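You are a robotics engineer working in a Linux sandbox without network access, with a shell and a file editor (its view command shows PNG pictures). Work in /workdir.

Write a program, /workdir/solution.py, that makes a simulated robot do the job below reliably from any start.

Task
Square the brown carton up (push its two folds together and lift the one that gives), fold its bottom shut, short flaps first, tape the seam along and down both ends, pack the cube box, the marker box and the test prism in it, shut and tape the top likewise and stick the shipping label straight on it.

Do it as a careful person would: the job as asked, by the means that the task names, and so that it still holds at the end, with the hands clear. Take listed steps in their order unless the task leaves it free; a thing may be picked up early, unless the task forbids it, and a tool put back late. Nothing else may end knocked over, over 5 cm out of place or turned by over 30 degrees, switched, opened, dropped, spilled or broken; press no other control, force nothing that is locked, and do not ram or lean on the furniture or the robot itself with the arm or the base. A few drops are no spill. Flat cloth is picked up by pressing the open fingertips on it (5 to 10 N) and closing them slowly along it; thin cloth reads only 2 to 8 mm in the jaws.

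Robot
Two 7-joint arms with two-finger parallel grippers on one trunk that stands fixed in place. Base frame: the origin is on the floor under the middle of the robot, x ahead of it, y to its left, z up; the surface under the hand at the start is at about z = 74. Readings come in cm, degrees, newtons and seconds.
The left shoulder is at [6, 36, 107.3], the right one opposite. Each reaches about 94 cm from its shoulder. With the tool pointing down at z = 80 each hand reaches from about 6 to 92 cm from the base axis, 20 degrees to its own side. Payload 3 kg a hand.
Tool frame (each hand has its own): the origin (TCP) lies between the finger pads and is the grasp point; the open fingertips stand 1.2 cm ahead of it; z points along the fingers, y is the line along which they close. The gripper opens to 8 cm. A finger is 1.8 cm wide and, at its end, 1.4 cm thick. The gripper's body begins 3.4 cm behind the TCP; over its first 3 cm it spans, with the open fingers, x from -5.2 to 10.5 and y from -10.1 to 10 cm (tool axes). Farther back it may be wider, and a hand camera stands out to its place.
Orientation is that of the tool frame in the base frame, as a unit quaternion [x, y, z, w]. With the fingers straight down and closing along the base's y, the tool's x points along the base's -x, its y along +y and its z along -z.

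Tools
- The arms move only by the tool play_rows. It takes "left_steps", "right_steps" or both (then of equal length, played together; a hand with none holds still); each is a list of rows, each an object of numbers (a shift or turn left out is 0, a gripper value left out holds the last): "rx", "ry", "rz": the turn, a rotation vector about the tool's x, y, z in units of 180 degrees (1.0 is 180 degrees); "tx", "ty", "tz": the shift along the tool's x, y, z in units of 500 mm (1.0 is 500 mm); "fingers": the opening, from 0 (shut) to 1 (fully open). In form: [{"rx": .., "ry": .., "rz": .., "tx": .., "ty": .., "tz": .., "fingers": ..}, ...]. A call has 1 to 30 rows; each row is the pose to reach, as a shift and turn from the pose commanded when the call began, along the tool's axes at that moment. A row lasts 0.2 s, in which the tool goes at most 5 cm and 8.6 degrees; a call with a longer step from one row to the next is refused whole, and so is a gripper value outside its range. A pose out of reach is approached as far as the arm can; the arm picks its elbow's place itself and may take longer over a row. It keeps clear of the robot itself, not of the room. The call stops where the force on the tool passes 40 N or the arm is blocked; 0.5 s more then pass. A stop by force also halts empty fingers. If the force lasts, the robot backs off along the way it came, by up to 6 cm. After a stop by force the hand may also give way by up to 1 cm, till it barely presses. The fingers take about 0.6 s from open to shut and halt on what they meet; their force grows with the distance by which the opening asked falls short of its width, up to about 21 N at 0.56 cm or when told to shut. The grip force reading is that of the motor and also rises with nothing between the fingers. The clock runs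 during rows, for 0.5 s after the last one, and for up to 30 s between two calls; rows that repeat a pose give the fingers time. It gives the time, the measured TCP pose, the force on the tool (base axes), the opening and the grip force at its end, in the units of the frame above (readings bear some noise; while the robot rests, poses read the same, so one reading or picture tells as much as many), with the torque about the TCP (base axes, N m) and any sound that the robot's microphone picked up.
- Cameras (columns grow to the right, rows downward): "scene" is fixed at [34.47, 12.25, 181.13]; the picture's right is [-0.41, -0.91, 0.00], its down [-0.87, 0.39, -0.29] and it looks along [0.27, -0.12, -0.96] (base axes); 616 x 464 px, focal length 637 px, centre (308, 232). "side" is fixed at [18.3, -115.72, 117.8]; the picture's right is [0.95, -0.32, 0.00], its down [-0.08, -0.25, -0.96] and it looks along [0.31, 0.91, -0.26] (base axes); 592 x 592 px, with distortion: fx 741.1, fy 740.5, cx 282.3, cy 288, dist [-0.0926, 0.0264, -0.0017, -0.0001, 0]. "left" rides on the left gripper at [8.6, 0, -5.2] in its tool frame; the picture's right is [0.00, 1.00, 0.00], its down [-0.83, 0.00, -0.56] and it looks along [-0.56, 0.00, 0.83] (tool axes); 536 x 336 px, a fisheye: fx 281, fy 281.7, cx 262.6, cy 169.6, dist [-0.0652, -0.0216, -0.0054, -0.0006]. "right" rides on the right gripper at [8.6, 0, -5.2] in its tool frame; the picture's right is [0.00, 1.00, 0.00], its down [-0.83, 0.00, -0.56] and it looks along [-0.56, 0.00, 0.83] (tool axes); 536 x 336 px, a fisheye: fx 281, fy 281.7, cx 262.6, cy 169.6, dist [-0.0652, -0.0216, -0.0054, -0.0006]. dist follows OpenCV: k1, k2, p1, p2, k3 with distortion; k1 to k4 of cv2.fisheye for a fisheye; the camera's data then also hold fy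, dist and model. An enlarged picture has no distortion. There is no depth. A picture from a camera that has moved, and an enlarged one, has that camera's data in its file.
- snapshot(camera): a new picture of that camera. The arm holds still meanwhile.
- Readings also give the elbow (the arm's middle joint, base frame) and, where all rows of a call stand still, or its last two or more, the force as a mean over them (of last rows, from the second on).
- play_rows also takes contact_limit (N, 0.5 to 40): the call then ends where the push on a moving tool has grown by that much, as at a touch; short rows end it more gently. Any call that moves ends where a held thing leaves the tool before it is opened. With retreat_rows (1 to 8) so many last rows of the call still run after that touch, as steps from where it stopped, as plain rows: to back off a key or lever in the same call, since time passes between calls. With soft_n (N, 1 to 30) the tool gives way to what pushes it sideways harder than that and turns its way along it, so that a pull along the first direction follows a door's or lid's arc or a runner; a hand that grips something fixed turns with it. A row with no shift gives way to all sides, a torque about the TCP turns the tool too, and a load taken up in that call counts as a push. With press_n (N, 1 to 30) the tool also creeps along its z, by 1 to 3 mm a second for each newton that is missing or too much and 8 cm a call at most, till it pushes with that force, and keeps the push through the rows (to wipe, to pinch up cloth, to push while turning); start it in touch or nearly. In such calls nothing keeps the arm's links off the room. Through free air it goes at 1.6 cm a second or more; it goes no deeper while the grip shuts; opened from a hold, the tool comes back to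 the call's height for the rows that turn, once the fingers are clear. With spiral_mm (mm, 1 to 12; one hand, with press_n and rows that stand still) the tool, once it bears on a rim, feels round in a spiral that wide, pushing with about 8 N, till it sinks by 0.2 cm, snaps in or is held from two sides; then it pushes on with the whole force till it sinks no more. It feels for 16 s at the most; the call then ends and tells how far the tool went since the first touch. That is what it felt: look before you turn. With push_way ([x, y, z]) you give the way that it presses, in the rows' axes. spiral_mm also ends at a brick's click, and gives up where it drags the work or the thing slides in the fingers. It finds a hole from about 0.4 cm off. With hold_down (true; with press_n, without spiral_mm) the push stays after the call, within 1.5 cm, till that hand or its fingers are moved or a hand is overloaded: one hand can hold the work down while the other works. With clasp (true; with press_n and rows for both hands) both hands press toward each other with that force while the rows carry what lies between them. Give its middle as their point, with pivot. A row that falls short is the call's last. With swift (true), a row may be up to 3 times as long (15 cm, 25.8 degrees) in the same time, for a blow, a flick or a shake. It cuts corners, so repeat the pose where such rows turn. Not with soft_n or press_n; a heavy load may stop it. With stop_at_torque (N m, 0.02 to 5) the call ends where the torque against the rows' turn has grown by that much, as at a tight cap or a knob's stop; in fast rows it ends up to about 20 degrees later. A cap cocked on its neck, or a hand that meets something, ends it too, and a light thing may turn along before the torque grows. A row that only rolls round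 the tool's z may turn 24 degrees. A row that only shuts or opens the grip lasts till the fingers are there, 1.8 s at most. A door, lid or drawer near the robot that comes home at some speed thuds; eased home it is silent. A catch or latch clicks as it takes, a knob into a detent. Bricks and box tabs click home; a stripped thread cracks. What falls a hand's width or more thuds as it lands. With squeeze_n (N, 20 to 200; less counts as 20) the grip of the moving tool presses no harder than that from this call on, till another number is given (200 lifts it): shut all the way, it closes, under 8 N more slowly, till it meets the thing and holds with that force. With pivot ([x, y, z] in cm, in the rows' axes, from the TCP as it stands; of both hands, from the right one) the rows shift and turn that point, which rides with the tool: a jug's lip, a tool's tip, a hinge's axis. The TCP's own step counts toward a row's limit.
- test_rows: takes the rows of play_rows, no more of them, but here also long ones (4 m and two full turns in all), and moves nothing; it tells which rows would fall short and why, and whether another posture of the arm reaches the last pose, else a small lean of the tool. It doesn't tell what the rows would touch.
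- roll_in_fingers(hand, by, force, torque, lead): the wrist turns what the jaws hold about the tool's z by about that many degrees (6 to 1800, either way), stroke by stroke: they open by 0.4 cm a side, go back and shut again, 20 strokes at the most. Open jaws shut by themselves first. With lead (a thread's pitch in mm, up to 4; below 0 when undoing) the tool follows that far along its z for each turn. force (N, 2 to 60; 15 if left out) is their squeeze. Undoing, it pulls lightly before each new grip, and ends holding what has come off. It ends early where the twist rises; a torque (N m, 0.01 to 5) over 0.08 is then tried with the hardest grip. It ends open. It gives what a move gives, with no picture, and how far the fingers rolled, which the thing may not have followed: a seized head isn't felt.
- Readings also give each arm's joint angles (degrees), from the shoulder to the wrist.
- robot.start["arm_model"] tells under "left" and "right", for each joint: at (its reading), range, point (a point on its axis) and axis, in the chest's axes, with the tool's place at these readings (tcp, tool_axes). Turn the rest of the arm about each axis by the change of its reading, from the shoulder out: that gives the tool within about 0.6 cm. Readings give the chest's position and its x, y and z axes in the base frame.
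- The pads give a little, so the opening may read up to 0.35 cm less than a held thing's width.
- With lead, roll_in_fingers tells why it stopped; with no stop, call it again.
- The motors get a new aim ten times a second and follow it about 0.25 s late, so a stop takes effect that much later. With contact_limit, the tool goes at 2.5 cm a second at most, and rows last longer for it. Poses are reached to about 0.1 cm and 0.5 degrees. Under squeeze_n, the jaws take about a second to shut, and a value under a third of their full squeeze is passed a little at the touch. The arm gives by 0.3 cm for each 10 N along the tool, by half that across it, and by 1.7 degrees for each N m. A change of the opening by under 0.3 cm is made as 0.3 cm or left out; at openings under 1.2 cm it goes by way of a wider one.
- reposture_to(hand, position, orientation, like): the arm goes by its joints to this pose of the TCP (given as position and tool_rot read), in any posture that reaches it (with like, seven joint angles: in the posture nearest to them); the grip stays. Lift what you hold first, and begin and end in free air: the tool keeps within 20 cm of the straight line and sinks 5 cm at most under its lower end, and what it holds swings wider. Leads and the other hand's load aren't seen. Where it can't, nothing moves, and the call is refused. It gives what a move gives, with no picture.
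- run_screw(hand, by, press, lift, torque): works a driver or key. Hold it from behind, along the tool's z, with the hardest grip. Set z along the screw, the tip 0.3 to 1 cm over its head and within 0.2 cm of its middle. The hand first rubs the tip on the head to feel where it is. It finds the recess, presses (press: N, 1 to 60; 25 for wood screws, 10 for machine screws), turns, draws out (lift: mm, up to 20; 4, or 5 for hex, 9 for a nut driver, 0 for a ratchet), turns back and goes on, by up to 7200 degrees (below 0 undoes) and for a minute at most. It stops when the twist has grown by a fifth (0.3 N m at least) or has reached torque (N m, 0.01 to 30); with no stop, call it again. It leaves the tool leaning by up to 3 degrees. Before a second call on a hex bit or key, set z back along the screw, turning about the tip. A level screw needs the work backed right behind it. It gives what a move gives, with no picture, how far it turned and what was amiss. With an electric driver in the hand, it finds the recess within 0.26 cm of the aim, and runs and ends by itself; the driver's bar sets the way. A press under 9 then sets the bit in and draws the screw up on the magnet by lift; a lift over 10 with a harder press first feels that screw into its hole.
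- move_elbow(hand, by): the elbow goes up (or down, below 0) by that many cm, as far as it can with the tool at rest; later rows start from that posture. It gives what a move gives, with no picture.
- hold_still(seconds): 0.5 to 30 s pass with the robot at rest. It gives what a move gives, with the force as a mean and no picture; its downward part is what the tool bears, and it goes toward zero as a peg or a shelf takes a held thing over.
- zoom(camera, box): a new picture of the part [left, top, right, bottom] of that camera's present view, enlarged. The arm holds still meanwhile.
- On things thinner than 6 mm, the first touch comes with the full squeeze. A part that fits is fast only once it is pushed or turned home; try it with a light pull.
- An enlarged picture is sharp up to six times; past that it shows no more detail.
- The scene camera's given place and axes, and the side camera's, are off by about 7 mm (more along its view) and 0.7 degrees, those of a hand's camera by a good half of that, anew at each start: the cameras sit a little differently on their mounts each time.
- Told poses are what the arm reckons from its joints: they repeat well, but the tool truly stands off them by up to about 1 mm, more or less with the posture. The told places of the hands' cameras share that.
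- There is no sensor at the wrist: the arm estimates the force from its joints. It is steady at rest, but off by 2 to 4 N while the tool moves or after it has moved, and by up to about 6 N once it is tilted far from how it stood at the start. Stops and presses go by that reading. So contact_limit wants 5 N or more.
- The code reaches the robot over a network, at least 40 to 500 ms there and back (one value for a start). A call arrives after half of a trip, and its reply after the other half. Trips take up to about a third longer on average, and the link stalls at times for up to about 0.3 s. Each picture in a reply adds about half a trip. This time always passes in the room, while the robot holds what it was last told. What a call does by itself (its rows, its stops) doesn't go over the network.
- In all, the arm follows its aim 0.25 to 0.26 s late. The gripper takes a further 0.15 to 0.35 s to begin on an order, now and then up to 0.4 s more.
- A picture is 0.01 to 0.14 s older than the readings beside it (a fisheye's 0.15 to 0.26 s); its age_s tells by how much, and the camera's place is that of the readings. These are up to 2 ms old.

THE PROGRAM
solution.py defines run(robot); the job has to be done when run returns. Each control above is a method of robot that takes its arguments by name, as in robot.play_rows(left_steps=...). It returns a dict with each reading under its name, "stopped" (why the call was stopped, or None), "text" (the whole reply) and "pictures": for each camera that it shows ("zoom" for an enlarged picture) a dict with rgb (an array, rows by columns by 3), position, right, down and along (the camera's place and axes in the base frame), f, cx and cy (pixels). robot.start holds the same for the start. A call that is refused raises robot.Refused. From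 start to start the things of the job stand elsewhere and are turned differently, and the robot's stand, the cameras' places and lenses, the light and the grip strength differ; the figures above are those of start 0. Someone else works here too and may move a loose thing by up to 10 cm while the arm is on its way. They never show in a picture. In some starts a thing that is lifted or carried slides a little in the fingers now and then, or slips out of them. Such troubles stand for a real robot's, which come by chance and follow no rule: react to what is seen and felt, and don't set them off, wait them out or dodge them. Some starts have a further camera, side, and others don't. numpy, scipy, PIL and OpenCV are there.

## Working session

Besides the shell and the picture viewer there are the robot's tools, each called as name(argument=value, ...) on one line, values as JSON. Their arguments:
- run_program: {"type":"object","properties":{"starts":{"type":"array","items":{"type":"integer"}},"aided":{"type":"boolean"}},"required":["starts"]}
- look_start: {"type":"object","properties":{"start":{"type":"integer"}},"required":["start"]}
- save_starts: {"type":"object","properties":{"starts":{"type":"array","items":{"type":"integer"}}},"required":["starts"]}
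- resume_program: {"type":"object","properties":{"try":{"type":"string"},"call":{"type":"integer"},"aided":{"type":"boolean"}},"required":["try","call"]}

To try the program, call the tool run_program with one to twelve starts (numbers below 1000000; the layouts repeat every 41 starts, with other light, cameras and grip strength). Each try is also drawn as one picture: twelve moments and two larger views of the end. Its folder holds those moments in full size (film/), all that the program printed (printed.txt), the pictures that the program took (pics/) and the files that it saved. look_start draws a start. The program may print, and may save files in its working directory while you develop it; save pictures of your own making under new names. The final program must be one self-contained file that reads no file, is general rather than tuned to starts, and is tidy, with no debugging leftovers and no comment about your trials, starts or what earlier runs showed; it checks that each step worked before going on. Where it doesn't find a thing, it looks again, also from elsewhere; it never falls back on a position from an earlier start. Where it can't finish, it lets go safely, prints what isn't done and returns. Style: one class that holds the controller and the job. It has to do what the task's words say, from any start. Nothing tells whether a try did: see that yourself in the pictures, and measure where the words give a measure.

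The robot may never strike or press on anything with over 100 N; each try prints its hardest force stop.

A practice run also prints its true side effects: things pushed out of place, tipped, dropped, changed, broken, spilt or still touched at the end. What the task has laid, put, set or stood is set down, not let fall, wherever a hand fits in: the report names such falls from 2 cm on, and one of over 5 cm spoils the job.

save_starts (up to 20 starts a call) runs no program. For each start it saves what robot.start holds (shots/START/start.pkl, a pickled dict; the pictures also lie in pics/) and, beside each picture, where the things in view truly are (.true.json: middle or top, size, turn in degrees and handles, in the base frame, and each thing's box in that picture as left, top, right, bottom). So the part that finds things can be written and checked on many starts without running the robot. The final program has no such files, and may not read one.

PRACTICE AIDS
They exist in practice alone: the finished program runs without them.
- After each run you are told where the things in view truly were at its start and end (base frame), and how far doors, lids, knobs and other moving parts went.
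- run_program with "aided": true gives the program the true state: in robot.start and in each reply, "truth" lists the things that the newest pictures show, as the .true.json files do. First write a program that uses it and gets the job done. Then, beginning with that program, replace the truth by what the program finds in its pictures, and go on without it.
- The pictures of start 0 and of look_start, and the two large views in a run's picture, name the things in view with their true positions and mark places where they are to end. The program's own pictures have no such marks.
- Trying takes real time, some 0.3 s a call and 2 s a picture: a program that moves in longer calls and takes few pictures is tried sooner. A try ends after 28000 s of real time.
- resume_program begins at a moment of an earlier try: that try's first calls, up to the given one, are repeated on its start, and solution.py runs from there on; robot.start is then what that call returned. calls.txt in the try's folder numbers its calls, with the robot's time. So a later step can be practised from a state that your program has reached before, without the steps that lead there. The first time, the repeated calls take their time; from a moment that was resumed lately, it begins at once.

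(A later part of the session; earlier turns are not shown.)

```bash
cd /workdir; cat src/g_tape.py src/i_label.py; cat /tmp/d1.txt /tmp/d2.txt | grep -v "^[0-9]* xe [0-9.]* st \[[ 0-9.-]*\] legs [0-9]* cpu [0-9]* $" | cut -c1-250
```

```text
    # ------------------------------------------------------------ the tape gun

    @staticmethod
    def at_gun(gun):
        """The tool's pose when it holds the gun that lies at that place."""
        return gun.at + GUN_LEVEL * Z + gun.axes @ GUN_GRIP[0], gun.axes @ GUN_GRIP[1]

    def over_gun(self, gun):
        return shifted(self.at_gun(gun), 9 * Z)

    def look_at_gun(self):
        """The gun's place, if it lies right side up near where it was."""
        above = self.at_gun(self.gun)
        self.prepare({"right": [shifted(above, 22 * Z), shifted(above, 10 * Z), above]})
        self.wait(0.5)
        gun = self.find_gun([self.picture("right")])
        if gun and gun.score > 0.7 and np.linalg.norm(gun.at - self.gun.at) < 14:
            self.note_gun(gun)
            return gun
        return None

    def grasp_gun(self, then):
        """Take the lying gun by its handle; of the lists of moves that then(gun) offers, gives the one that suits best."""
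        grasp, choices = self.at_gun(self.gun), then(self.gun)
        down = [(*shifted(grasp, 12 * Z), 5.5), (*grasp, 5.5)]
        self.carry("right", None, gun_balls(GUN_GRIP))
        try:
            best = self.prepare(*(joined({"right": down}, *moves) for moves in choices))
        finally:
            self.carry("right")
        self.move(step=2, right=down)
        self.grip(right=0)
        if abs(self.opening("right") - 2.15) > 0.4:
            raise Stopped("the tape gun is not in the hand")
        return choices[best]

    def release_gun(self, gun):
        self.carry("right")
        self.grip(right=5.5)
        self.note_gun(gun)
        self.try_move(step=2.5, rest=0, right=[shifted(self.aim["right"], 9 * Z)])

    def gun_place(self):
        """Where the gun waits: at the table's right end, nose toward the robot, so that it only has to be tipped up."""
        return place(min(self.near_edge + 26, 75), max(self.right_end + 15, -58), -165)

    def slide_gun(self, goal):
        """Slide the gun to the goal; it is turned, about its roll, at the end of its way that is farther right."""
        def then(gun):
            ends = [each.at + each.axes @ GUN_BALANCE for each in (gun, goal)]
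            pivot, least = min(ends, key=lambda end: end[1]), wrap(goal.yaw - gun.yaw)
            ways = [[place(*(pivot - turn(Z, yaw) @ GUN_BALANCE)[:2], yaw) for yaw in gun.yaw + np.linspace(0, by, 13)] + [goal]
                    for by in (least, least - 360 * np.sign(least)) if abs(by) < 270]
            return [[{"right": [self.at_gun(spot) for spot in way]}, {"right": [self.over_gun(goal)]}] for way in ways]

        slide, _ = self.grasp_gun(then)
        self.move(step=2, swing=5, **slide)
        self.release_gun(goal)

    def search_gun(self):
        """Look all over the table for the gun; gives the middle of its handle, the way to its nose, and the views."""
        x = self.near_edge + 12
        views = self.lookout_views()
        for hand, y in (("right", -55), ("right", -35), ("left", 20), ("right", -10)):
            views += self.views_from_above(hand, [vec(x, y, TABLE + 40)])
            found = self.find_handle(views)
            if found:
                break
        else:
            raise RuntimeError("the tape gun is not to be seen on the table")
        above = vec(*found[0][:2], max(found[0][2] + 24, TABLE + 32))
        close = self.views_from_above("right", [above + by for by in ((-6, -13, 0), (-22, 0, 0), (-6, 13, 0))])
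        return (*(self.find_handle(views + close) or found), close)

    def lay_down_hanging_gun(self, left, on_edge):
        """Take the gun, which hangs by its butt, to free table and lay it down with the tool's `left` (1 or -1) y to its left.

        A gun that was taken on its edge comes down on its roll, and is then rolled over to the right.
        """
        middle, start = vec(min(self.near_edge + 19, 66), self.right_end + 21, TABLE), self.aim["right"]

        def path(yaw, length=28.0):
            way, side = turn(Z, yaw)[:, 0], turn(Z, yaw)[:, 1]
            axes, nose = frame(leaning(-way, 0 if on_edge else 25), y=left * side), middle + 14 * way + 6 * on_edge * side
            line = np.linspace(start[0] * (1, 1, 0) + TABLE * Z, nose, 12)
            clear = next((h for h in (3, 10, 23) if min(distance_to(line + Z * (h + 6), box).min() for box in self.boxes()) > 6), 31)
            top, end = Z * max(TABLE + 29 + clear, start[0][2]), 8.1 if on_edge else GUN_LEVEL
            arc = [(nose - way * length * cos(a) + Z * (end + (length - end) * sin(a)), axes) for a in range(90, -1, -6)]
            rim = nose - way * length - 2.7 * side
            arc += [(rim + turn(way, a) @ (arc[-1][0] - rim), turn(way, a) @ axes) for a in (14, 28, 42)] * on_edge
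            return [start, (start[0] * (1, 1, 0) + top, start[1]), (nose * (1, 1, 0) + top, axes), (nose + 32 * Z, axes), *arc]

        def lying(yaw):
            return place(*(middle - turn(Z, yaw) @ GUN_BALANCE)[:2], yaw)

        yaw = min(range(0, 360, 45), key=lambda yaw: self.plan({"right": 0}, right=path(yaw))[0]
                  + self.plan(right=[self.at_gun(lying(yaw))])[0] + min(hand_gap(path(yaw), self.boxes()) - 2, 0) ** 2 * 10)
        self.move(step=2.5, right=path(yaw)[1:4])
        self.try_move(step=0.3, rest=0, options={"contact_limit": 7}, right=path(yaw, 22)[4:5])
        self.move(step=1.5, swing=5, right=path(yaw, self.pose("right")[0][2] - TABLE)[5:])
        self.carry("right")
        self.grip(right=7)
        self.withdraw(step=1, right=-6 * self.aim["right"][1][:, 2])
        self.release_gun(lying(yaw))

    def fetch_gun(self):
        """Lift the fallen gun by its butt, and lay it right side up on the right of the table."""
        self.things.pop("tape gun", None)
        middle, along, views = self.search_gun()
        way, butt, lying = unit(along * (1, 1, 0)), middle - 4 * along, self.find_gun(views)
        butt[2] = max(butt[2], TABLE + 2)
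        self.things["tape gun"] = [block(middle + 16 * along, frame(along, x=Z), (10, 16, 19))]
        ways = [[(butt - 10 * axes[:, 2] + 8 * Z, axes, 7.5), (butt - 5 * axes[:, 2], axes, 7.5), (butt, axes, 7.5),
                 (butt + 5 * way + 29 * Z, frame(leaning(-way, lean / 2), x=axes[:, 0]))]
                for lean in (20, 0, -20) for axes in (frame(leaning(-way, lean), x=camera * way) for camera in (1, -1))]
        room = [min(hand_gap(poses[:3], self.boxes()), 1) for poses in ways]
        ways = [poses for poses, gap in zip(ways, room) if gap > max(room) - 1]
        poses = ways[self.prepare(*({"right": poses} for poses in ways))]
        self.move(step=2, right=poses[:2])
        self.try_move(step=0.5, options={"contact_limit": 10}, right=poses[2:3])
        self.grip(right=0)
        if not 1.7 < self.opening("right") < 4:
            raise Stopped("the tape gun is not in the hand")
        on_edge = self.opening("right") > 2.7
        left = np.sign(poses[2][1][:, 1] @ np.cross(Z, way)) * (1 if on_edge or lying and lying.score > 0.7 else -1)
        self.carry("right", "tape gun", [((0, 0, z), 5) for z in (10, 17, 24)])
        self.move(step=1.5, right=poses[3:])
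        self.lay_down_hanging_gun(left, on_edge)

    def bring_gun_to(self, goal):
        for _ in range(8):
            gun = self.look_at_gun()
            if gun is None:
                self.attempt(self.fetch_gun)
            elif np.linalg.norm(gun.at - goal.at) > 2.5 or abs(wrap(gun.yaw - goal.yaw)) > 12:
                self.attempt(self.slide_gun, goal)
            else:
                return
            if self.held["right"]:
                self.attempt(self.lay_down_hanging_gun, 1, False)
        raise RuntimeError("the tape gun could not be moved")

    def raising(self, gun):
        """The tool's poses that stand the lying gun on its nose, which bears it and slides on the table toward the carton."""
        nose = vec(ROLLER[0] + 1.1, ROLLER[1], -GUN_LEVEL)
        start, spot, poses = gun.at + gun.axes @ (*nose[:2], 0), self.carton.at + 22 * self.carton.u + GUN_LEVEL * self.carton.v, []
        for share in np.linspace(0, 1, 17):
            pitch = share ** 2
            axes = turn(Z, gun.yaw + wrap(self.carton.yaw - 90 - gun.yaw) * share) @ turn(Y, 90 * pitch)
            at = start + (spot - start) * share + Z * (0.1 * (share > 0) + 3 * max(0, pitch - 0.6))
            poses.append((at + axes @ (GUN_GRIP[0] - nose), axes @ GUN_GRIP[1]))
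        return poses

    def take_gun(self):
        """Hold the long flaps shut with the left hand, and tip the gun up with the right."""
        parts = self.taping_parts()
        self.grasp_gun(lambda gun: [[parts["close"], {"right": self.raising(gun)}, *list(parts.values())[1:]]])
        self.move(step=0.8, **parts["close"])
        self.move(step=0.4, **parts["hold"])
        if self.force("left")[2] > 21:
            raise Stopped("the long flaps do not close")
        self.carry("right", "tape gun", gun_balls(GUN_GRIP))
        self.move(step=2, swing=5, rest=0, right=self.raising(self.gun))

    def lay_gun_down(self):
        goal = self.gun_place()
        way = self.raising(goal)[::-1]
        way.insert(0, shifted(way[0], Z * (hinge_height(self.lower) + 3)))
        self.swing_elbow("right", {"right": way})
        if self.plan({"right": 0}, right=[self.aim["right"], *way])[0] > 60:
            self.prepare({"right": way})
        self.move(step=3, rest=0, right=way[:2])
        self.move(step=2, swing=5, right=way[2:])
        self.release_gun(goal)

    def roller_at(self, along, height, tilt):
        """The tool's pose with the roller that far along the seam and over the top; tilt leans the handle forward."""
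        way = -self.carton.u
        x, y = -Z * cos(tilt) - way * sin(tilt), Z * sin(tilt) - way * cos(tilt)
        axes = np.column_stack([x, y, np.cross(x, y)])
        roller = self.hinge() + way * along + Z * (CARD + height)
        return roller + axes @ (GUN_GRIP[0] - ROLLER), axes @ GUN_GRIP[1]

    def straddle(self, along, height, opening):
        """The left fingertips over both long flaps, that far along the seam."""
        way = -self.carton.u
        return self.hinge() + way * along + Z * (CARD + height + TIP), frame(leaning(way, 5), x=way), opening

    def taping_parts(self, sink=0.0, firm=0.0):
        """The moves of a pass of tape, by name.

        `sink` is how much lower than reckoned the roller meets the top, `firm` how much deeper it aims into the card.
        """
        r, edge = ROLLER_RADIUS, LENGTH / 2 + CARD
        wall, top, first, second = edge + r, r - 0.4 - firm / 3, -edge - r + 0.9 + firm, edge + r - 1.15 - firm

        def gun(*points):
            return {"right": [self.roller_at(along, height - sink, tilt) for along, height, tilt in points]}

        def hold(*points):
            return {"left": [self.straddle(*point) for point in points]}

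        def aside(height, out):
            u, v = self.carton.u, self.carton.v
            axes = turn(v, -45) @ frame(leaning(v, 36), x=v)
            corner = axes @ (0.9, 1.4 * np.sign(-axes[2, 1]), TIP)
            return self.hinge() - 8 * u + v * (7 + out) + Z * (CARD + height) - corner, axes, 0

        return {
            "close": hold((9.3, 10, 8), (9.3, 5, 8), (9.3, 2, 7.5), (9.3, 0.3, 5)),
            "hold": hold((9.3, -0.8, 5)),
            "come": gun((-wall - 3, -5.8, -30), (-wall - 1.2, -5.8, -47)),
            "first end": gun((first, -5.8, -47), (first, -0.5, -47), (-wall + 0.7, r + 0.6, -47)),
            "over": gun((-wall + 1, r + 0.7, -3), (-10.4, r + 0.7, -3)),
            "touch": gun((-10.4, r - 1.2, -3)),
            "set in": gun((-10.4, top, -3), (-7.5, top, -3)),
            "first half": gun((-7.5, top, -3), (0.5, top, -3)),
            "change": {"left": [self.straddle(10.5, 3, 5), shifted(self.straddle(15, 5, 0), 10 * self.carton.v), aside(4, 4), aside(1, 0)]},
            "steady": {"left": [aside(-1.05, 0)]},
            "second half": gun((0.5, top, -3), (10, top, -3)),
            "round": gun((11, r - 0.3, 3), *((edge + (r - 0.5) * sin(a), (r - 0.5) * cos(a), a * 76 / 90) for a in (30, 60, 90))),
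            "second end": gun((second, -0.5, 76), (second, -5.3, 76)),
            "cut": gun((wall - 0.6, -5, 60), (wall - 0.6, -4.5, 42), (wall - 0.3, -4.5, 34)),
            "leave": gun((wall + 3, -4, 34), (wall + 6, 5, 20)),
            "let go": {"left": [aside(4, 3), aside(12, 6)]},
            "back": gun((0, 5, 0), (-22, 5, 0)),
        }

    def roll_on(self, name, sink, back):
        """Lay a stretch of tape; unless the tape is heard to run, go back by those moves and press harder."""
        for firm in (0, 0.5, 1):
            self.sounds.clear()
            self.move(step=0.55, swing=4, **self.taping_parts(sink, firm)[name])
            if "rip" in self.sounds:
                return
            self.move(step=1, swing=4, right=[self.roller_at(along, height - sink, tilt) for along, height, tilt in back])
        raise Stopped(f"the tape does not take on the {name}")

    def lay_tape(self):
        """One pass: up the first end, along the seam and down the other end, where the tape is cut."""
        parts, wall, clear = self.taping_parts(), LENGTH / 2 + CARD + ROLLER_RADIUS + 1, ROLLER_RADIUS + 0.5
        moves = list(parts.values())

        def play(*moves):
            for name, step in moves:
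                self.move(step=step, swing=4, **parts[name])

        def press_lacking():
            return np.clip((8.5 - self.force("right")[2] + weight) * GIVE, -0.15, 0.3)

        self.swing_elbow("right", *moves[2:5])
        play(("come", 2))
        self.roll_on("first end", 0, [(-wall, clear, -47), (-wall, -5.8, -47)])
        play(("over", 0.6))
        self.swing_elbow("right", *moves[5:])
        weight = self.force("right")[2]
        self.try_move(step=0.12, rest=0, options={"contact_limit": 7}, **parts["touch"])
        sink = self.roller_at(-10.4, ROLLER_RADIUS - 0.2, -3)[0][2] - self.pose("right")[0][2]
        parts = self.taping_parts(sink)
        play(("hold", 0.4), ("set in", 0.55))
        sink += press_lacking()
        self.roll_on("first half", sink, [(0.5, clear, -3), (-7.5, clear, -3)])
        sink += press_lacking()
        parts = self.taping_parts(sink)
        play(("change", 2), ("steady", 0.4))
        self.roll_on("second half", sink, [(10, clear, -3), (0.5, clear, -3)])
        play(("round", 0.6))
        self.roll_on("second end", sink, [(wall, -5.3, 76), (wall, 0, 76)])
        play(("cut", 0.5), ("leave", 1.5), ("let go", 3), ("back", 3))

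    def turn_seam_to(self, yaw):
        for _ in range(3):
            if abs(yaw - self.carton.yaw) < 4:
                return
            self.attempt(self.swivel, yaw)
            self.look_at_upright(self.lower, self.carton.flaps)

    def face_gun_arm(self):
        """Turn the seam across the right arm's reach, which is the only way that the arm can follow it."""
        self.turn_seam_to(heading(self.carton.at - self.arm["right"].point[1]) - 96)

    def bare_stretches(self):
        """How many spots along the seam and down its ends look like the bare card beside them."""
        carton, top, bare = self.carton, self.hinge() + CARD * Z, 0
        for hand, end in zip(HANDS, (-1, 1)):
            out = end * carton.u
            self.prepare(*({hand: [(top + 13 * side + 17 * Z, frame(leaning(side, 5), x=side))]}
                           for side in (turn(Z, by) @ out for by in (0, -15, 15))))
            self.grip(**{hand: 8})
            view = self.picture(hand)
            spots = [top + out * along for along in np.arange(0, 10.5, 2)]
            spots += [top + out * (LENGTH / 2 + CARD) - Z * down for down in (1.3, 3.3)]
            pixels = project(view, np.array([[spot + carton.v * v for v in (-0.8, 0, 0.8, -6, -5, 5, 6)] for spot in spots]))
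            red, blue, light = (np.median(tone[:, 3:], axis=1) - np.median(tone[:, :3], axis=1)
                                for tone in (sample(tone, pixels) for tone in view.tones))
            bare += np.sum(np.hypot(red - blue, light) < 0.08)
        return bare

    def tape(self):
        """Tape the seam and look the tape over; a pass that leaves a gap is followed by another."""
        for _ in range(5):
            self.face_gun_arm()
            if min(self.carton.flaps[::2]) < 36:
                self.turn_seam_to(STATION_YAW)
                self.fold_long_flaps()
                self.face_gun_arm()
            self.bring_gun_to(self.gun_place())
            laid = self.attempt(self.take_gun) and self.attempt(self.lay_tape)
            if not (self.held["right"] and self.attempt(self.lay_gun_down)):
                if self.held["right"]:
                    self.attempt(self.lay_gun_down)
                self.bring_gun_to(self.gun_place())
            if min(self.look_at_upright(self.lower, SHUT, FOLDED).flaps[::2]) > 80 and self.bare_stretches() <= laid:
                return
        raise RuntimeError("the tape does not cover the seam and its ends")


    # ------------------------------------------------------------ the label

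    @staticmethod
    def label_poses(label, level, camera, points):
        """The tool's poses at the free end of a label that lies, or is to lie, at that place and level.

        Each point gives how far in from that end and how high the lower pad's edge is, the fingers' dip and their opening.
        """
        end, poses = label.at + level * Z + label.u * LABEL_LENGTH / 2, []
        for inward, up, dip, opening in points:
            along, across = -label.u * cos(dip) - Z * sin(dip), Z * cos(dip) - label.u * sin(dip)
            position = end - label.u * inward + Z * up - TIP * along + across * opening / 2
            poses.append((position, frame(along, x=camera * label.v), opening))
        return poses

    def label_place(self):
        """Where the leaflet shows the label: on one long flap, in line with the seam."""
        return place(*(self.carton.at + 4.1 * self.carton.v)[:2], self.carton.yaw + 180)

    def peeling(self, camera, far=False):
        """The way to pinch the label and peel it back; for a label at the end of the arm's reach, more upward than back."""
        off = ((4.5, 5.6, 45, 0), (5, 8.5, 42, 0), (1, 17, 45, 0)) if far else ((5, 5.6, 55, 0), (7, 9, 60, 0), (7, 20, 60, 0))
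        return self.label_poses(self.label, FEEDER_HEIGHT, camera, (
            (-4, 6, 35, 3.5), (-1.5, -1.5, 35, 3.5), (1.6, -1.5, 35, 3.5), (1.6, -0.8, 35, 3.5),
            *((1.9, 1.1, 35, opening) for opening in (3.5, 2.6, 1.7, 0)),
            (3, 2.8, 45, 0), *off))

    def laying(self, camera):
        return self.label_poses(self.label_place(), LID, camera, (
            (4.9, 13, 45, 0), (4.9, 8.2, 45, 0), (4.9, 7.4, 45, 0), (3.7, 5.6, 45, 0), (2.9, 4, 47, 0), (2.1, 1.5, 50, 0),
            (2.1, 1.5, 50, 2), (-1.5, 1.7, 55, 2), (-4, 4, 60, 2), (-12, 14, 70, 2)))

    def look_at_feeder(self):
        """The label on its feeder, seen from close by or else from the lookouts; None if it isn't there."""
        label = self.label
        self.prepare(self.first_in_reach([{"left": [(label.at + off * label.u + 26 * Z, frame(leaning(label.u, lean), x=label.u))]}
                                          for off, lean in ((10, 5), (15, 15), (21, 25))]))
        self.grip(left=8)
        return self.find_label([self.picture("left")]) or self.find_label(self.lookout_views())

    def take_label(self):
        """Pinch the label's free end and peel it off the feeder."""
        label = self.look_at_feeder()
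        if label is None:
            raise RuntimeError("the label is not on its feeder")
        self.note_label(label)
        self.label_side, far = min(((side, far) for side in (1, -1) for far in (False, True)), key=lambda style:
                                   self.plan(left=self.peeling(*style))[0] + self.plan(left=self.laying(style[0]))[0] + 10 * style[1])
        path = self.peeling(self.label_side, far)
        self.prepare({"left": path})
        self.move(step=1.5, left=path[:2])
        self.move(step=0.4, left=path[2:8])
        self.grip(left=0)
        self.carry("left", "label", [((x, 0, z), 2.4) for x in (-2, 2) for z in (1.5, 5.5, 9)])
        self.move(step=0.6, swing=3, left=path[8:-1])
        self.move(step=2, left=path[-1:])

    def dab(self, along, height, opening, lean=0.0):
        """The right fingertips over the label's place, that far from its middle toward its free end."""
        label = self.label_place()
        axes = frame(leaning(-label.u, lean), x=-label.u)
        return label.at + label.u * along + Z * (LID + height) - axes @ (0.9 * (lean > 0), 0, TIP), axes, opening

    def stick_label(self):
        """Roll the label down from its far end, and hold it there while the fingers let go."""
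        left = self.laying(self.label_side)
        hold = [self.dab(along, height, 2.5, 22) for along, height in ((-17, 10), (-3.8, 1.5), (-3.8, -0.5), (-3.8, 3))]
        self.prepare(joined({"left": left[:6]}, {"right": hold[:3]}, {"left": left[6:]}))
        self.move(step=1.5, left=left[1:2])
        self.move(step=0.4, left=left[2:6])
        self.move(step=1.5, right=hold[1:2])
        self.move(step=0.4, right=hold[2:3])
        self.carry("left")
        self.move(step=0.3, left=left[6:8])
        self.move(step=1.5, left=left[8:])
        self.move(step=1.5, right=hold[3:])

    def press_label(self):
        """Press the label on all over; by dabs, as a stroke would drag the carton."""
        path = [self.dab(along, height, opening) for opening in (0.6, 4.2) for along in np.linspace(-4.7, 4.7, 6)
                for height in (1, -0.5, -0.5, -0.5, 1)]
        path = [shifted(path[0], 3 * Z), *path, shifted(path[-1], 10 * Z)]
        self.prepare({"right": path})
        self.move(step=0.8, right=path)

    def label_skew(self):
        """By how much the label on the carton is turned from the seam."""
        goal = self.label_place()
        self.things["label"] = [block(goal.at + LID * Z, goal.axes, (LABEL_LENGTH + 2, LABEL_WIDTH + 2, 0.2))]
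        self.look_at_upright(SHUT, SHUT)
        goal, shape = self.label_place(), [LABEL_SHAPE[0] + (LID - FEEDER_HEIGHT) * Z]
        views = [close_up(view, goal.at + LID * Z, 11) for view in self.lookout_views(goal.at + LID * Z, 12)]
        values, agree = fit(views, [self.filled_mask(view, "white") for view in views],
                            lambda values, _: standing_at(shape, *values), (*goal.at[:2], goal.yaw), (5, 5, 20))
        if agree < 0.5:
            raise Unseen("the label is not to be seen on the carton")
        return wrap(values[2] - goal.yaw)

    def put_label_on(self):
        for _ in range(3):
            if (self.held["left"] or self.attempt(self.take_label)) and self.attempt(self.stick_label):
                break
        self.attempt(self.press_label)
        skew = self.label_skew()
        if abs(skew) > 6:
            raise RuntimeError(f"the label is askew by {abs(skew):.0f} degrees")
1 xe 52.333333333333336 st [ 62.83 -11.  ] legs 154 cpu 31 tape:grasp_gun cost 23 | pack:DRAG cube [0. 7.] 0 | pack:DRAG mark [-2. -3.] 30
2 xe 30.666666666666657 st [ 50.17 -13.  ] legs 157 cpu 41 tape:grasp_gun cost 22 | turn:clasp cost 35
4 xe 38.66666666666666 st [ 53.67 -13.  ] legs 158 cpu 33 pack:DRAG cube [-2.  3.] 0
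5 xe 39.0 st [ 54. -13.] legs 153 cpu 36 square:open_walls left ball24 feeder -1 | pack:DRAG cube [-4.  2.] -30 | tape2:play left ball20 feeder -0
6 xe 49.0 st [61. -7.] legs 153 cpu 40 pack:DRAG mark [4. 6.] 30
7 xe 49.33333333333333 st [61.33 -9.  ] legs 157 cpu 38 pack:DRAG cube [-2.  4.] 0 | pack:DRAG mark [-9.  5.] 0
10 xe 44.0 st [ 57.5 -11. ] legs 145 cpu 36 pack:DRAG mark [-2.  3.] 0
11 xe 40.666666666666664 st [ 54.17 -13.  ] legs 151 cpu 37 pack:drag_item left ball27 feeder -1 | pack:drag_item left ball27 feeder -0 | pack:DRAG test [-3.  0.] 0
12 xe 48.333333333333336 st [60.33 -9.  ] legs 141 cpu 32 pack:DRAG cube [0. 3.] 0 | pack:DRAG mark [-9. -5.] 0
13 xe 43.666666666666664 st [ 57.17 -11.  ] legs 149 cpu 36 pack:DRAG mark [-2.  4.] 0 | pack:withdraw left ball31 feeder -1
15 xe 38.666666666666664 st [ 53.67 -13.  ] legs 139 cpu 33 pack:DRAG cube [-2.  3.] 0
17 xe 49.0 st [ 61. -13.] legs 140 cpu 32 tape:grasp_gun cost 22
18 xe 39.333333333333336 st [ 54.33 -13.  ] legs 151 cpu 33 pack:DRAG test [-4.  2.] 0
19 xe 38.99999999999999 st [ 54. -13.] legs 151 cpu 28 pack:DRAG test [-4. -6.] 0
20 xe 39.00000000000001 st [ 54. -13.] legs 148 cpu 34 pack:DRAG mark [-2. -3.] 0
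22 xe 44.0 st [ 57.5 -15. ] legs 152 cpu 39 tape:grasp_gun cost 24 | pack:DRAG test [-2.  3.] 0
24 xe 37.66666666666667 st [ 54.17 -13.  ] legs 145 cpu 36 square:open_walls left ball28 marker box -0
27 xe 44.0 st [ 57.5 -11. ] legs 161 cpu 31 pack:DRAG cube [-2.  3.] 0
28 xe 38.666666666666664 st [ 53.67 -13.  ] legs 154 cpu 40 pack:DRAG cube [3. 0.] 0
30 xe 44.333333333333336 st [ 57.83 -15.  ] legs 150 cpu 37 pack:DRAG cube [-2.  4.] 0
31 xe 39.33333333333334 st [ 54.33 -13.  ] legs 154 cpu 27 tape:play right short 1 | pack:DRAG test [-4.  2.] 0
32 xe 50.00000000000001 st [62. -7.] legs 148 cpu 35 pack:drag_item left ball28 feeder -1 | pack:drag_item left ball22 feeder -1 | pack:DRAG cube [-3.  0.] -30
33 xe 38.666666666666664 st [ 53.67 -13.  ] legs 146 cpu 27 pack:DRAG mark [-2.  3.] 0
34 xe 31.666666666666668 st [ 51.17 -13.  ] legs 152 cpu 37 tape:play right short 2 | tape:play right short 6 | turn:clasp cost 29
35 xe 45.0 st [58.5 -9. ] legs 138 cpu 31 pack:drag_item cost 47 | pack:DRAG cube [-2. -3.] 0
36 xe 36.99999999999999 st [ 53.5 -13. ] legs 153 cpu 38 pack:DRAG mark [-2.  4.] 0
38 xe 43.0 st [ 56.5 -11. ] legs 155 cpu 37 tape:grasp_gun cost 23
39 xe 35.99999999999999 st [ 54. -13.] legs 147 cpu 37 tape2:play left ball20 feeder -1
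```

```bash
cd /workdir; grep -h JUMP runs/0[5-7]*/log.txt | head -20; cat runs/073_start8/printed.txt | cut -c1-200
```

```text
! 51 stopped in row 24 (right hand): the force on the tool passed its limit at 45 N (the readin 
STOPPED 51 in open_walls: a move was stopped (stopped in row 24 (right hand): the force on the tool passed its limit at 45 N (the readings are from after the stop); the command
!! 203 the tape gun slipped out of the hand: stopped in row 8 (right hand): the held thing left the tool; the commanded pose is now the measured one
STOPPED 203 in lay_gun_down: the tape gun slipped out of the hand
! 330 stopped in row 4 (left hand): the force on the tool passed its limit at 40 N (the readings 
STOPPED 330 in take_item: a move was stopped (stopped in row 4 (left hand): the force on the tool passed its limit at 40 N (the readings are from after the stop); the commanded
skew -0.4 true [ 0.   4.  10.5] 0
done: survey 11, room 44, square 76, stand 104, splay 114, short 143, long 157, tape 265, turn 309, pack 420, short2 452, long2 480, tape2 547, label 581, tidy 598
```

```bash
cd /workdir; cat src/d_look.py
```

```text
    # ------------------------------------------------------------ seeing

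    @staticmethod
    def view_of(picture):
        dist = vec(*picture["dist"]) if picture.get("model") == "fisheye" else None
        return SimpleNamespace(position=vec(*picture["position"]), rgb=np.ascontiguousarray(picture["rgb"]), dist=dist,
                               axes=np.column_stack([unit(picture[key]) for key in ("right", "down", "along")]),
                               focal=vec(picture["f"], picture.get("fy", picture["f"])),
                               centre=vec(picture["cx"], picture["cy"]))

    def camera_of(self, hand, picture):
        """A hand's camera in its tool frame, with the table's colour and the error of its mount, both still unknown."""
        view, (position, axes) = self.view_of(picture), self.pose(hand)
        view.position, view.axes = axes.T @ (view.position - position), axes.T @ view.axes
        view.table, view.error = None, np.zeros(6)
        return view

    @staticmethod
    def corrected(view, error):
        """The view of a camera that sits off its told place by a shift (cm) and a turn (degrees) in the tool frame."""
        twist = Rotation.from_rotvec(np.radians(view.tool @ error[3:])).as_matrix()
        return SimpleNamespace(**{**vars(view), "position": view.position + view.tool @ error[:3], "axes": twist @ view.axes})

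    def picture(self, hand, point=None, radius=None):
        """A view from a hand's camera: all of it, or the ball of that radius round the point, enlarged."""
        camera, (position, axes) = self.camera[hand], self.pose(hand)
        box = None
        if radius:
            local = axes.T @ (point - position)
            size = vec(*camera.rgb.shape[1::-1])
            half = size / size[1] * camera.focal[0] * np.arctan(radius / np.linalg.norm(local - camera.position))
            middle = np.clip(project(camera, local), half, size - half)
            box = [int(v) for v in (*(middle - half), *(middle + half))] if half[1] < 0.35 * size[1] else None
        if box:
            picture = self.call("zoom", camera=hand, box=box)["pictures"]["zoom"]
        else:
            picture = self.call("snapshot", camera=hand)["pictures"][hand]
        return self.develop(hand, picture)

    def develop(self, hand, picture):
        """Add the tones to a picture, and the part of it that the robot hides."""
        camera, view = self.camera[hand], self.view_of(picture)
        position, view.tool = self.pose(hand)
        view.hand = hand
        view = self.corrected(view, camera.error)
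        hidden = np.zeros(view.rgb.shape[:2], np.uint8)
        if view.dist is not None:
            hidden[:] = 1
            cv2.circle(hidden, np.int32(view.centre).tolist(), int(0.9 * view.focal[0]), 0, -1)
        inner = self.opening(hand) / 2 - 0.2
        for side in (1, -1):
            for low, high in (((-1.2, inner, -1.5), (1.2, inner + 2.2, 1.5)), ((-1.6, inner + 0.6, -3.6), (1.6, inner + 3.6, -0.5)),
                              ((-3, 0, -6), (3, 10.3, -3.2))):
                pixels = project(view, position + cuboid(low, high) * (1, side, 1) @ view.tool.T)
                cv2.fillConvexPoly(hidden, cv2.convexHull(np.int32(np.clip(pixels, -5000, 5000))), 1)
        second = self.arm[other(hand)]
        for ball, radius in zip(arm_balls(second, self.joints(other(hand))), second.radius):
            if unit(ball - view.position) @ view.axes[:, 2] > 0.3:
                rim = disc(0, 0, radius + 1, 0) @ frame(ball - view.position, x=view.axes[:, 0]).T + ball
                cv2.fillConvexPoly(hidden, np.int32(np.clip(project(view, rim), -5000, 5000)), 1)
        view.hidden = hidden.astype(np.float32)
        if camera.table is None:
            camera.table = self.table_colour(view)
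        view.tones = tones(view.rgb, camera.table)
        return view

    @staticmethod
    def table_colour(view):
        """The commonest bright colour on the middle of the table."""
        spots = np.array([[(x, y, TABLE) for x in np.arange(55, 72, 0.5)] for y in np.arange(-60, 42, 0.5)])
        pixels = project(view, spots)
        colours = sample(cv2.blur(view.rgb, (3, 3)), pixels)[sample(view.hidden, pixels, 1.0) < 0.5].astype(float) + 1
        colours = colours[colours[:, 1] > np.median(colours[:, 1])]
        warmth = np.log(colours[:, 0] / colours[:, 2])
        counts, edges = np.histogram(warmth, np.arange(-0.5, 1, 0.02))
        return np.median(colours[np.abs(warmth - edges[counts.argmax()] - 0.01) < 0.04], axis=0)

    @staticmethod
    def filled_mask(view, *colours):
        """A colour mask with print and other holes filled."""
        mask = cv2.morphologyEx(colour_mask(view, *colours), cv2.MORPH_OPEN, np.ones((3, 3), np.uint8))
        contours = cv2.findContours(mask, cv2.RETR_EXTERNAL, cv2.CHAIN_APPROX_SIMPLE)[0]
        return cv2.drawContours(mask, contours, -1, 1, -1)

    def search(self, views, name, shape, colours, area, yaws, near=None):
        """Find a rigid thing on the table by its colours; gives its place, or None."""
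        points = np.vstack(shape)
        middle = (points.min(0) + points.max(0)) / 2
        radius = np.linalg.norm(points - middle, axis=1).max()
        seeds = []
        for view in views:
            top = self.without_others(overhead(view), name)
            mask = self.filled_mask(top, *colours) * (top.hidden < 0.5)
            for blob in blobs(cv2.morphologyEx(mask, cv2.MORPH_CLOSE, np.ones((7, 7), np.uint8)), 9 * area * 0.35)[:6]:
                spot = on_level(top, blob.mean(0), TABLE + middle[2])
                if len(blob) < 9 * area * 5 and self.on_table(spot) and (near is None or np.linalg.norm((spot - near)[:2]) < 20):
                    seeds += [spot] * all(np.linalg.norm(spot - seed) > 0.4 * radius for seed in seeds)
        best, best_score = None, 0.0
        for seed in seeds:
            parts = [self.without_others(close_up(view, seed, radius * 1.3 + 3, 150), name) for view in views]
            parts = sorted(parts, key=lambda part: part.hidden.mean() + np.linalg.norm(part.position - seed) / 100)[:3]
            masks = [self.filled_mask(part, *colours) for part in parts]

            def model(values, _=None):
                return standing_at(shape, *values)

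            def score(values):
                drawn = [outline(part, model(values))[0] * (1 - part.hidden) for part in parts]
                return sum((d * mask).sum() for d, mask in zip(drawn, masks)) / (sum(d.sum() for d in drawn) + 50)

            starts = sorted(([*(seed - turn(Z, yaw) @ middle)[:2], yaw] for yaw in yaws), key=score)
            for start in starts[-2:]:
                values, agree = fit(parts, masks, model, start, (10, 10, 40), np.minimum(radius / 3, (6, 6, 3, 3, 2, 1.2, 0.7, 0.7)))
                if agree * score(values) > best_score and self.on_table(values):
                    best, best_score = values, agree * score(values)
        return place(*best, score=best_score) if best_score > 0.25 else None

    def on_table(self, spots):
        x, y = spots[..., 0], spots[..., 1]
        return (x > self.near_edge) & (x < self.near_edge + 66) & (y > self.right_end + 1) & (y < self.left_end - 1)

    def without_others(self, view, name):
        """The view with the fixtures hidden that could be taken for the named thing."""
        alike = {"cube box": ("leaflet", "feeder"), "label": ("leaflet",), "carton": ("tape gun", "label"),
                 "test prism": ("tape gun",)}
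        hulls = [cv2.convexHull(np.float32(project(view, corners(box))))[:, 0]
                 for thing in alike.get(name, ()) for box in self.things.get(thing, ())]
        return SimpleNamespace(**{**vars(view), "hidden": np.maximum(view.hidden, draw(view, hulls))})

    def find_table(self, views):
        """The table's near edge and its two ends: the lines beyond which little has the table's colour."""
        tops = [overhead(view) for view in views]
        seen = sum(1 - top.hidden for top in tops)
        off = sum((cv2.blur(top.tones[1] - top.tones[0], (3, 3)) > 0.028) * (1 - top.hidden) for top in tops)
        xs = on_level(tops[0], [(0, row) for row in range(len(seen))], TABLE)[:, 0]
        ys = on_level(tops[0], [(column, 0) for column in range(seen.shape[1])], TABLE)[:, 1]

        def first_off(part, axis, candidates, values):
            share = ((off * part).sum(axis) + 1) / ((seen * part).sum(axis) + 1)
            return values[candidates & (share > 0.6)]

        self.near_edge = first_off(np.abs(ys + 10) < 50, 1, xs < 60, xs).max(initial=18)
        strip = (np.abs(xs - self.near_edge - 24) < 22)[:, None]
        self.right_end = first_off(strip, 0, ys < -60, ys).max(initial=-78)
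        self.left_end = max(first_off(strip, 0, ys > 40, ys).min(initial=58), self.right_end + TABLE_LENGTH - 2)

    def find_leaflet(self, views):
        """The leaflet, by its lower part, which stands out against the table."""
        tops = [overhead(view) for view in views]
        masks, feet = [], []
        for top in tops:
            spots = on_level(top, np.stack(np.meshgrid(*map(np.arange, top.hidden.shape[::-1])), -1), TABLE)
            pale = colour_mask(top, "pale") * self.on_table(spots) * (top.hidden < 0.5)
            masks.append(cv2.morphologyEx(pale, cv2.MORPH_OPEN, np.ones((3, 3), np.uint8)))
            feet += [spots[blob[:, 1], blob[:, 0]] for blob in blobs(masks[-1], 2500)[:1]]
            covered = cv2.dilate(colour_mask(top, "brown", "dark", "red"), np.ones((5, 5), np.uint8))
            top.hidden = np.maximum(top.hidden, np.float32(covered | ~self.on_table(spots)))
        if not feet:
            return None
        feet = np.vstack(feet)
        front = np.percentile(feet[:, 0], 2)
        start = (front, np.median(feet[feet[:, 0] < front + 8, 1]), 0)
        values, _ = fit(tops, masks, lambda values, _: standing_at([corners(LEAFLET)], *values), start, (10, 10, 20),
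                        (8, 8, 5, 5, 3, 3, 1.5, 1.5, 0.9, 0.9))
        return place(*values)

    def find_label(self, views):
        """The label on its feeder; its x points to the free end."""
        feeder = self.search(views, "label", [cuboid((-6, -5.9, 0), (6, 5.9, FEEDER_HEIGHT))], ("dark", "white"), 150,
                             range(0, 90, 15))
        label = feeder and self.search(views, "label", LABEL_SHAPE, ("white",), 90, range(0, 180, 15), feeder.at)
        if label and (label.at - feeder.at) @ label.u < 0:
            label = place(*label.at[:2], label.yaw + 180)
        return label

    def find_item(self, views, name):
        length, width, _, colours, shape = ITEMS[name]
        return self.search(views, name, shape, colours, length * width, range(0, 180, 15))

    def find_gun(self, views):
        near = None
        for view in views:
            top = overhead(view)
            red = cv2.morphologyEx(colour_mask(top, "red") * (top.hidden < 0.5), cv2.MORPH_CLOSE, np.ones((3, 3), np.uint8))
            parts = blobs(red, 120)[:2]
            if len(parts) == 2:
                handle, hub = sorted(parts, key=lambda part: np.divide(*np.linalg.eigvalsh(np.cov(part.T))))
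                handle, hub = on_level(top, handle.mean(0), TABLE + GUN_LEVEL), on_level(top, hub.mean(0), TABLE + 2 * GUN_LEVEL)
                parts = [close_up(each, (handle + hub) / 2, 16) for each in views]
                values, agree = fit(parts, [colour_mask(part, "red") for part in parts],
                                    lambda values, _: standing_at(GUN_RED, *values),
                                    (*handle[:2], heading(hub - handle) - 12), (5, 5, 20), (2, 2, 1.2, 1.2, 0.7, 0.7, 0.5))
                if agree > (near.score if near else 0.4):
                    near = place(*values, score=agree)
        return near

    def find_handle(self, views):
        """The middle of the gun's handle and the way from it to the nose, however the gun has fallen; or None."""
        def axes_of(values):
            return turn(Z, values[3]) @ turn(Y, values[4])

        def model(values, _=None):
            return [cuboid((-6.3, -1.2, -1.2), (6.3, 1.2, 1.2)) @ axes_of(values).T + values[:3]]

        def red_round(point):
            return sum(colour_mask(close_up(view, point, 5, 30), "red").sum() for view in views)

        best, best_score = None, 0.4
        for top in map(overhead, views):
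            for blob in blobs(colour_mask(top, "red") * (top.hidden < 0.5), 100)[:2]:
                column, row = np.linalg.eigh(np.cov(blob.T))[1][:, 1]
                for level in (2.5, 7, 13, 21):
                    seed = on_level(top, blob.mean(0), TABLE + level)
                    parts = [close_up(view, seed, 13, 130) for view in views]
                    masks = [colour_mask(part, "red") for part in parts]
                    values, agree = fit(parts, masks, model, (*seed, heading((row, column)), 0), (5, 5, 3, 20, 20),
                                        (1.3,) * 6 + (0.9, 0.9, 0.7, 0.7))
                    drawn = [outline(part, model(values))[0] * (1 - part.hidden) for part in parts]
                    score = agree * sum((d * mask).sum() / (d.sum() + 100) for d, mask in zip(drawn, masks))
                    if score > best_score and values[2] > TABLE:
                        best, best_score = values, score
        if best is None:
            return None
        along = axes_of(best)[:, 0]
        return best[:3], max((along, -along), key=lambda way: red_round(best[:3] + 13 * way))

    def find_flat_carton(self, views):
        """The flat carton, about the middle of its lower long wall; its x points to the fold that lifts."""
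        flat = self.search(views, "carton", lying_shape(2), ("brown",), 1000, range(-180, 0, 10))
        if flat is None:
            return None
        dark = []
        for along in (5, 11):
            slit = flat.at + Z + np.array([[flat.u * (along + d) + flat.v * v for d in np.linspace(-1, 1, 11)]
                                           for v in (-11, -9, -7, 7, 9, 11)])
            dark.append(sum(np.ptp(sample(view.tones[2], project(view, slit)), axis=1).sum()
                            * (sample(view.hidden, project(view, slit), 1.0).max() < 0.5) for view in views))
        return flat if dark[0] > dark[1] else place(*(flat.at + 16 * flat.u)[:2], flat.yaw + 180)

    def note_leaflet(self, leaflet):
        self.leaflet = leaflet
        self.things["leaflet"] = [block(leaflet.at + leaflet.axes @ (LEAFLET[0] + 3 * LEAFLET[1][:, 0]), leaflet.axes @ LEAFLET[1],
                                        (6, 42, 30.6))]

    def note_label(self, label):
        self.label = label
        self.things["feeder"] = [block(label.at - 2.6 * label.u + 3.75 * Z, label.axes, (12.4, 12.4, 7.5)),
                                 block(label.at + FEEDER_HEIGHT * Z, label.axes, (LABEL_LENGTH + 1, LABEL_WIDTH + 1, 0.6))]

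    def note_item(self, name, item):
        self.items[name] = item
        self.things[name] = [block(item.at + Z * ITEMS[name][2] / 2, item.axes, ITEMS[name][:3])]

    def note_gun(self, gun):
        self.gun = gun
        self.things["tape gun"] = gun_boxes(gun)

    def note_carton(self, carton, solids):
        self.carton = carton = SimpleNamespace(**{**vars(self.carton or carton), **vars(carton), "shape": solids})
        points = np.vstack(solids)
        low, high = points.min(0), points.max(0)
        self.things["carton"] = [block(carton.at + carton.axes @ (low + high) / 2, carton.axes, high - low)]

    def lookout_views(self, target=None, radius=None):
        """Pictures from both lookouts: of the whole table, or of the ball of that radius round the target."""
        self.go_to_lookouts()
        self.wait(0.5)
        return [self.picture(hand, target, radius) for hand in HANDS]

    def views_from_above(self, hand, positions):
        """Pictures taken looking down and ahead, from those of the positions that the arm can reach."""
        views = []
        for position in positions:
            poses = [{hand: [(position, frame(leaning(X, lean), x=-X))]} for lean in (5, -15)]
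            if min(self.plan(**pose)[0] for pose in poses) < 30:
                self.prepare(*poses)
                self.grip(**{hand: 8})
                views.append(self.picture(hand))
        return views

    def calibrate(self, views, flat):
        """Find how each camera sits off its told place, from views of the flat carton at several turns of the hand."""
        parts = [self.without_others(close_up(view, flat.at + 8 * flat.u, 28, 360), "carton") for view in views]

        def model(values, view):
            true = self.corrected(view, values[4:10] if view.hand == "left" else values[10:])
            return [(solid - true.position) @ true.axes @ view.axes.T + view.position
                    for solid in standing_at(lying_shape(values[3]), *values[:3])]

        spread = [3, 3, 5, 1] + [0.5, 0.5, 0.5, 0.5, 0.5, 0.5] * 2
        values, agree = fit(parts, [colour_mask(part, "brown") for part in parts], model,
                            [*flat.at[:2], flat.yaw, 2] + [0] * 12, spread, (1.5, 1.5, 0.9, 0.9, 0.6, 0.6, 0.5))
        if agree < 0.7:
            return False
        self.camera["left"].error, self.camera["right"].error = values[4:10], values[10:]
        return True

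    def fit_carton(self, views, shape, extras, spread, wide):
        """Fit a shape with further values, from each of these first guesses at them; near its last place, or anywhere."""
        guess, middle = self.carton, np.vstack(shape(extras[0])).mean(0)
        seeds = [(*guess.at[:2], guess.yaw)]
        for view in views if wide else ():
            top = self.without_others(overhead(view), "carton")
            for blob in blobs(colour_mask(top, "brown") * (top.hidden < 0.5), 2500)[:1]:
                spot = on_level(top, blob.mean(0), TABLE + middle[2])
                seeds += [(*(spot - turn(Z, guess.yaw + by) @ middle)[:2], guess.yaw + by) for by in (-40, -20, 0, 20, 40)]

        def fitted(start, size):
            centre = vec(*start[:2], TABLE) + turn(Z, start[2]) @ middle
            parts = [self.without_others(close_up(view, centre, 27, size), "carton") for view in views]
            return fit(parts, [colour_mask(part, "brown") for part in parts],
                       lambda values, _: standing_at(shape(values[3:]), *values[:3]), start, [8, 8, 25, *spread])

        start = [*seeds[0], *extras[0]]
        if len(seeds) * len(extras) > 1:
            start = max((fitted([*seed, *extra], 150) for seed in seeds for extra in extras), key=lambda found: found[1])[0]
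        values, agree = fitted(start, 400)
        return place(*values[:3], opening=values[3], flaps=values[4:], score=agree) if agree > 0.75 else None

    def look_at_carton(self, shape, extras, spread):
        """Find the carton from both lookouts and note it."""
        middle = self.carton.at + self.carton.axes @ np.vstack(shape(extras[0])).mean(0)
        for radius in (21, None):
            carton = self.fit_carton(self.lookout_views(middle, radius), shape, extras, spread, wide=radius is None)
            if carton:
                self.note_carton(carton, shape([carton.opening, *carton.flaps]))
                return carton
        raise Unseen("the carton is not as it should be")

    def look_at_lying(self, *openings, far=OPEN):
        return self.look_at_carton(lambda values: lying_shape(values[0], far), [[angle] for angle in openings], [30])

    def look_at_upright(self, lower, *uppers):
        return self.look_at_carton(lambda values: upright_shape(values[0], lower, values[1:]),
                                   [[90, *upper] for upper in uppers], [8] + [10] * 4)

    @staticmethod
    def seen(look, *arguments, **named):
        try:
            return look(*arguments, **named)
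        except Unseen:
            return None

    def survey(self):
        """Find the table and all that lies on it."""
        def views_from(x, left_y, right_y, lean):
            axes = frame(leaning(X, lean), x=-X)
            self.move(rest=4, left=[(vec(x, left_y, 116), axes)], right=[(vec(x, right_y, 116), axes)])
            return [self.picture(hand) for hand in HANDS]

        views = views_from(39, 20, -30, 10) + views_from(53, 26, -20, 0)
        self.find_table(views)
        self.station = place(max(55, self.near_edge + 15), -10, STATION_YAW)
        leaflet = self.find_leaflet(views)
        if leaflet:
            self.note_leaflet(leaflet)
        views += self.lookout_views()
        gun = self.find_gun(views)
        if gun:
            self.note_gun(gun)
        flat = self.find_flat_carton(views)
        if flat and self.calibrate(views, flat):
            views = [self.corrected(view, self.camera[view.hand].error) for view in views]
        gun, flat, label = self.find_gun(views), self.find_flat_carton(views), self.find_label(views)
        for spot in ((46, 8, -45, 10), (62, 22, -35, 5)):
            if not (gun and flat and label):
                views = views_from(*spot)
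                gun, flat = gun or self.find_gun(views), flat or self.find_flat_carton(views)
                label = label or self.find_label(views)
        if not (gun and flat and label):
            raise RuntimeError("the carton, the tape gun or the label is not to be seen")
        self.gun_home = gun
        self.note_gun(gun)
        self.note_carton(flat, lying_shape(2))
        self.note_label(label)
        for name in ITEMS:
            item = self.find_item(views, name)
            if item:
                self.note_item(name, item)
```

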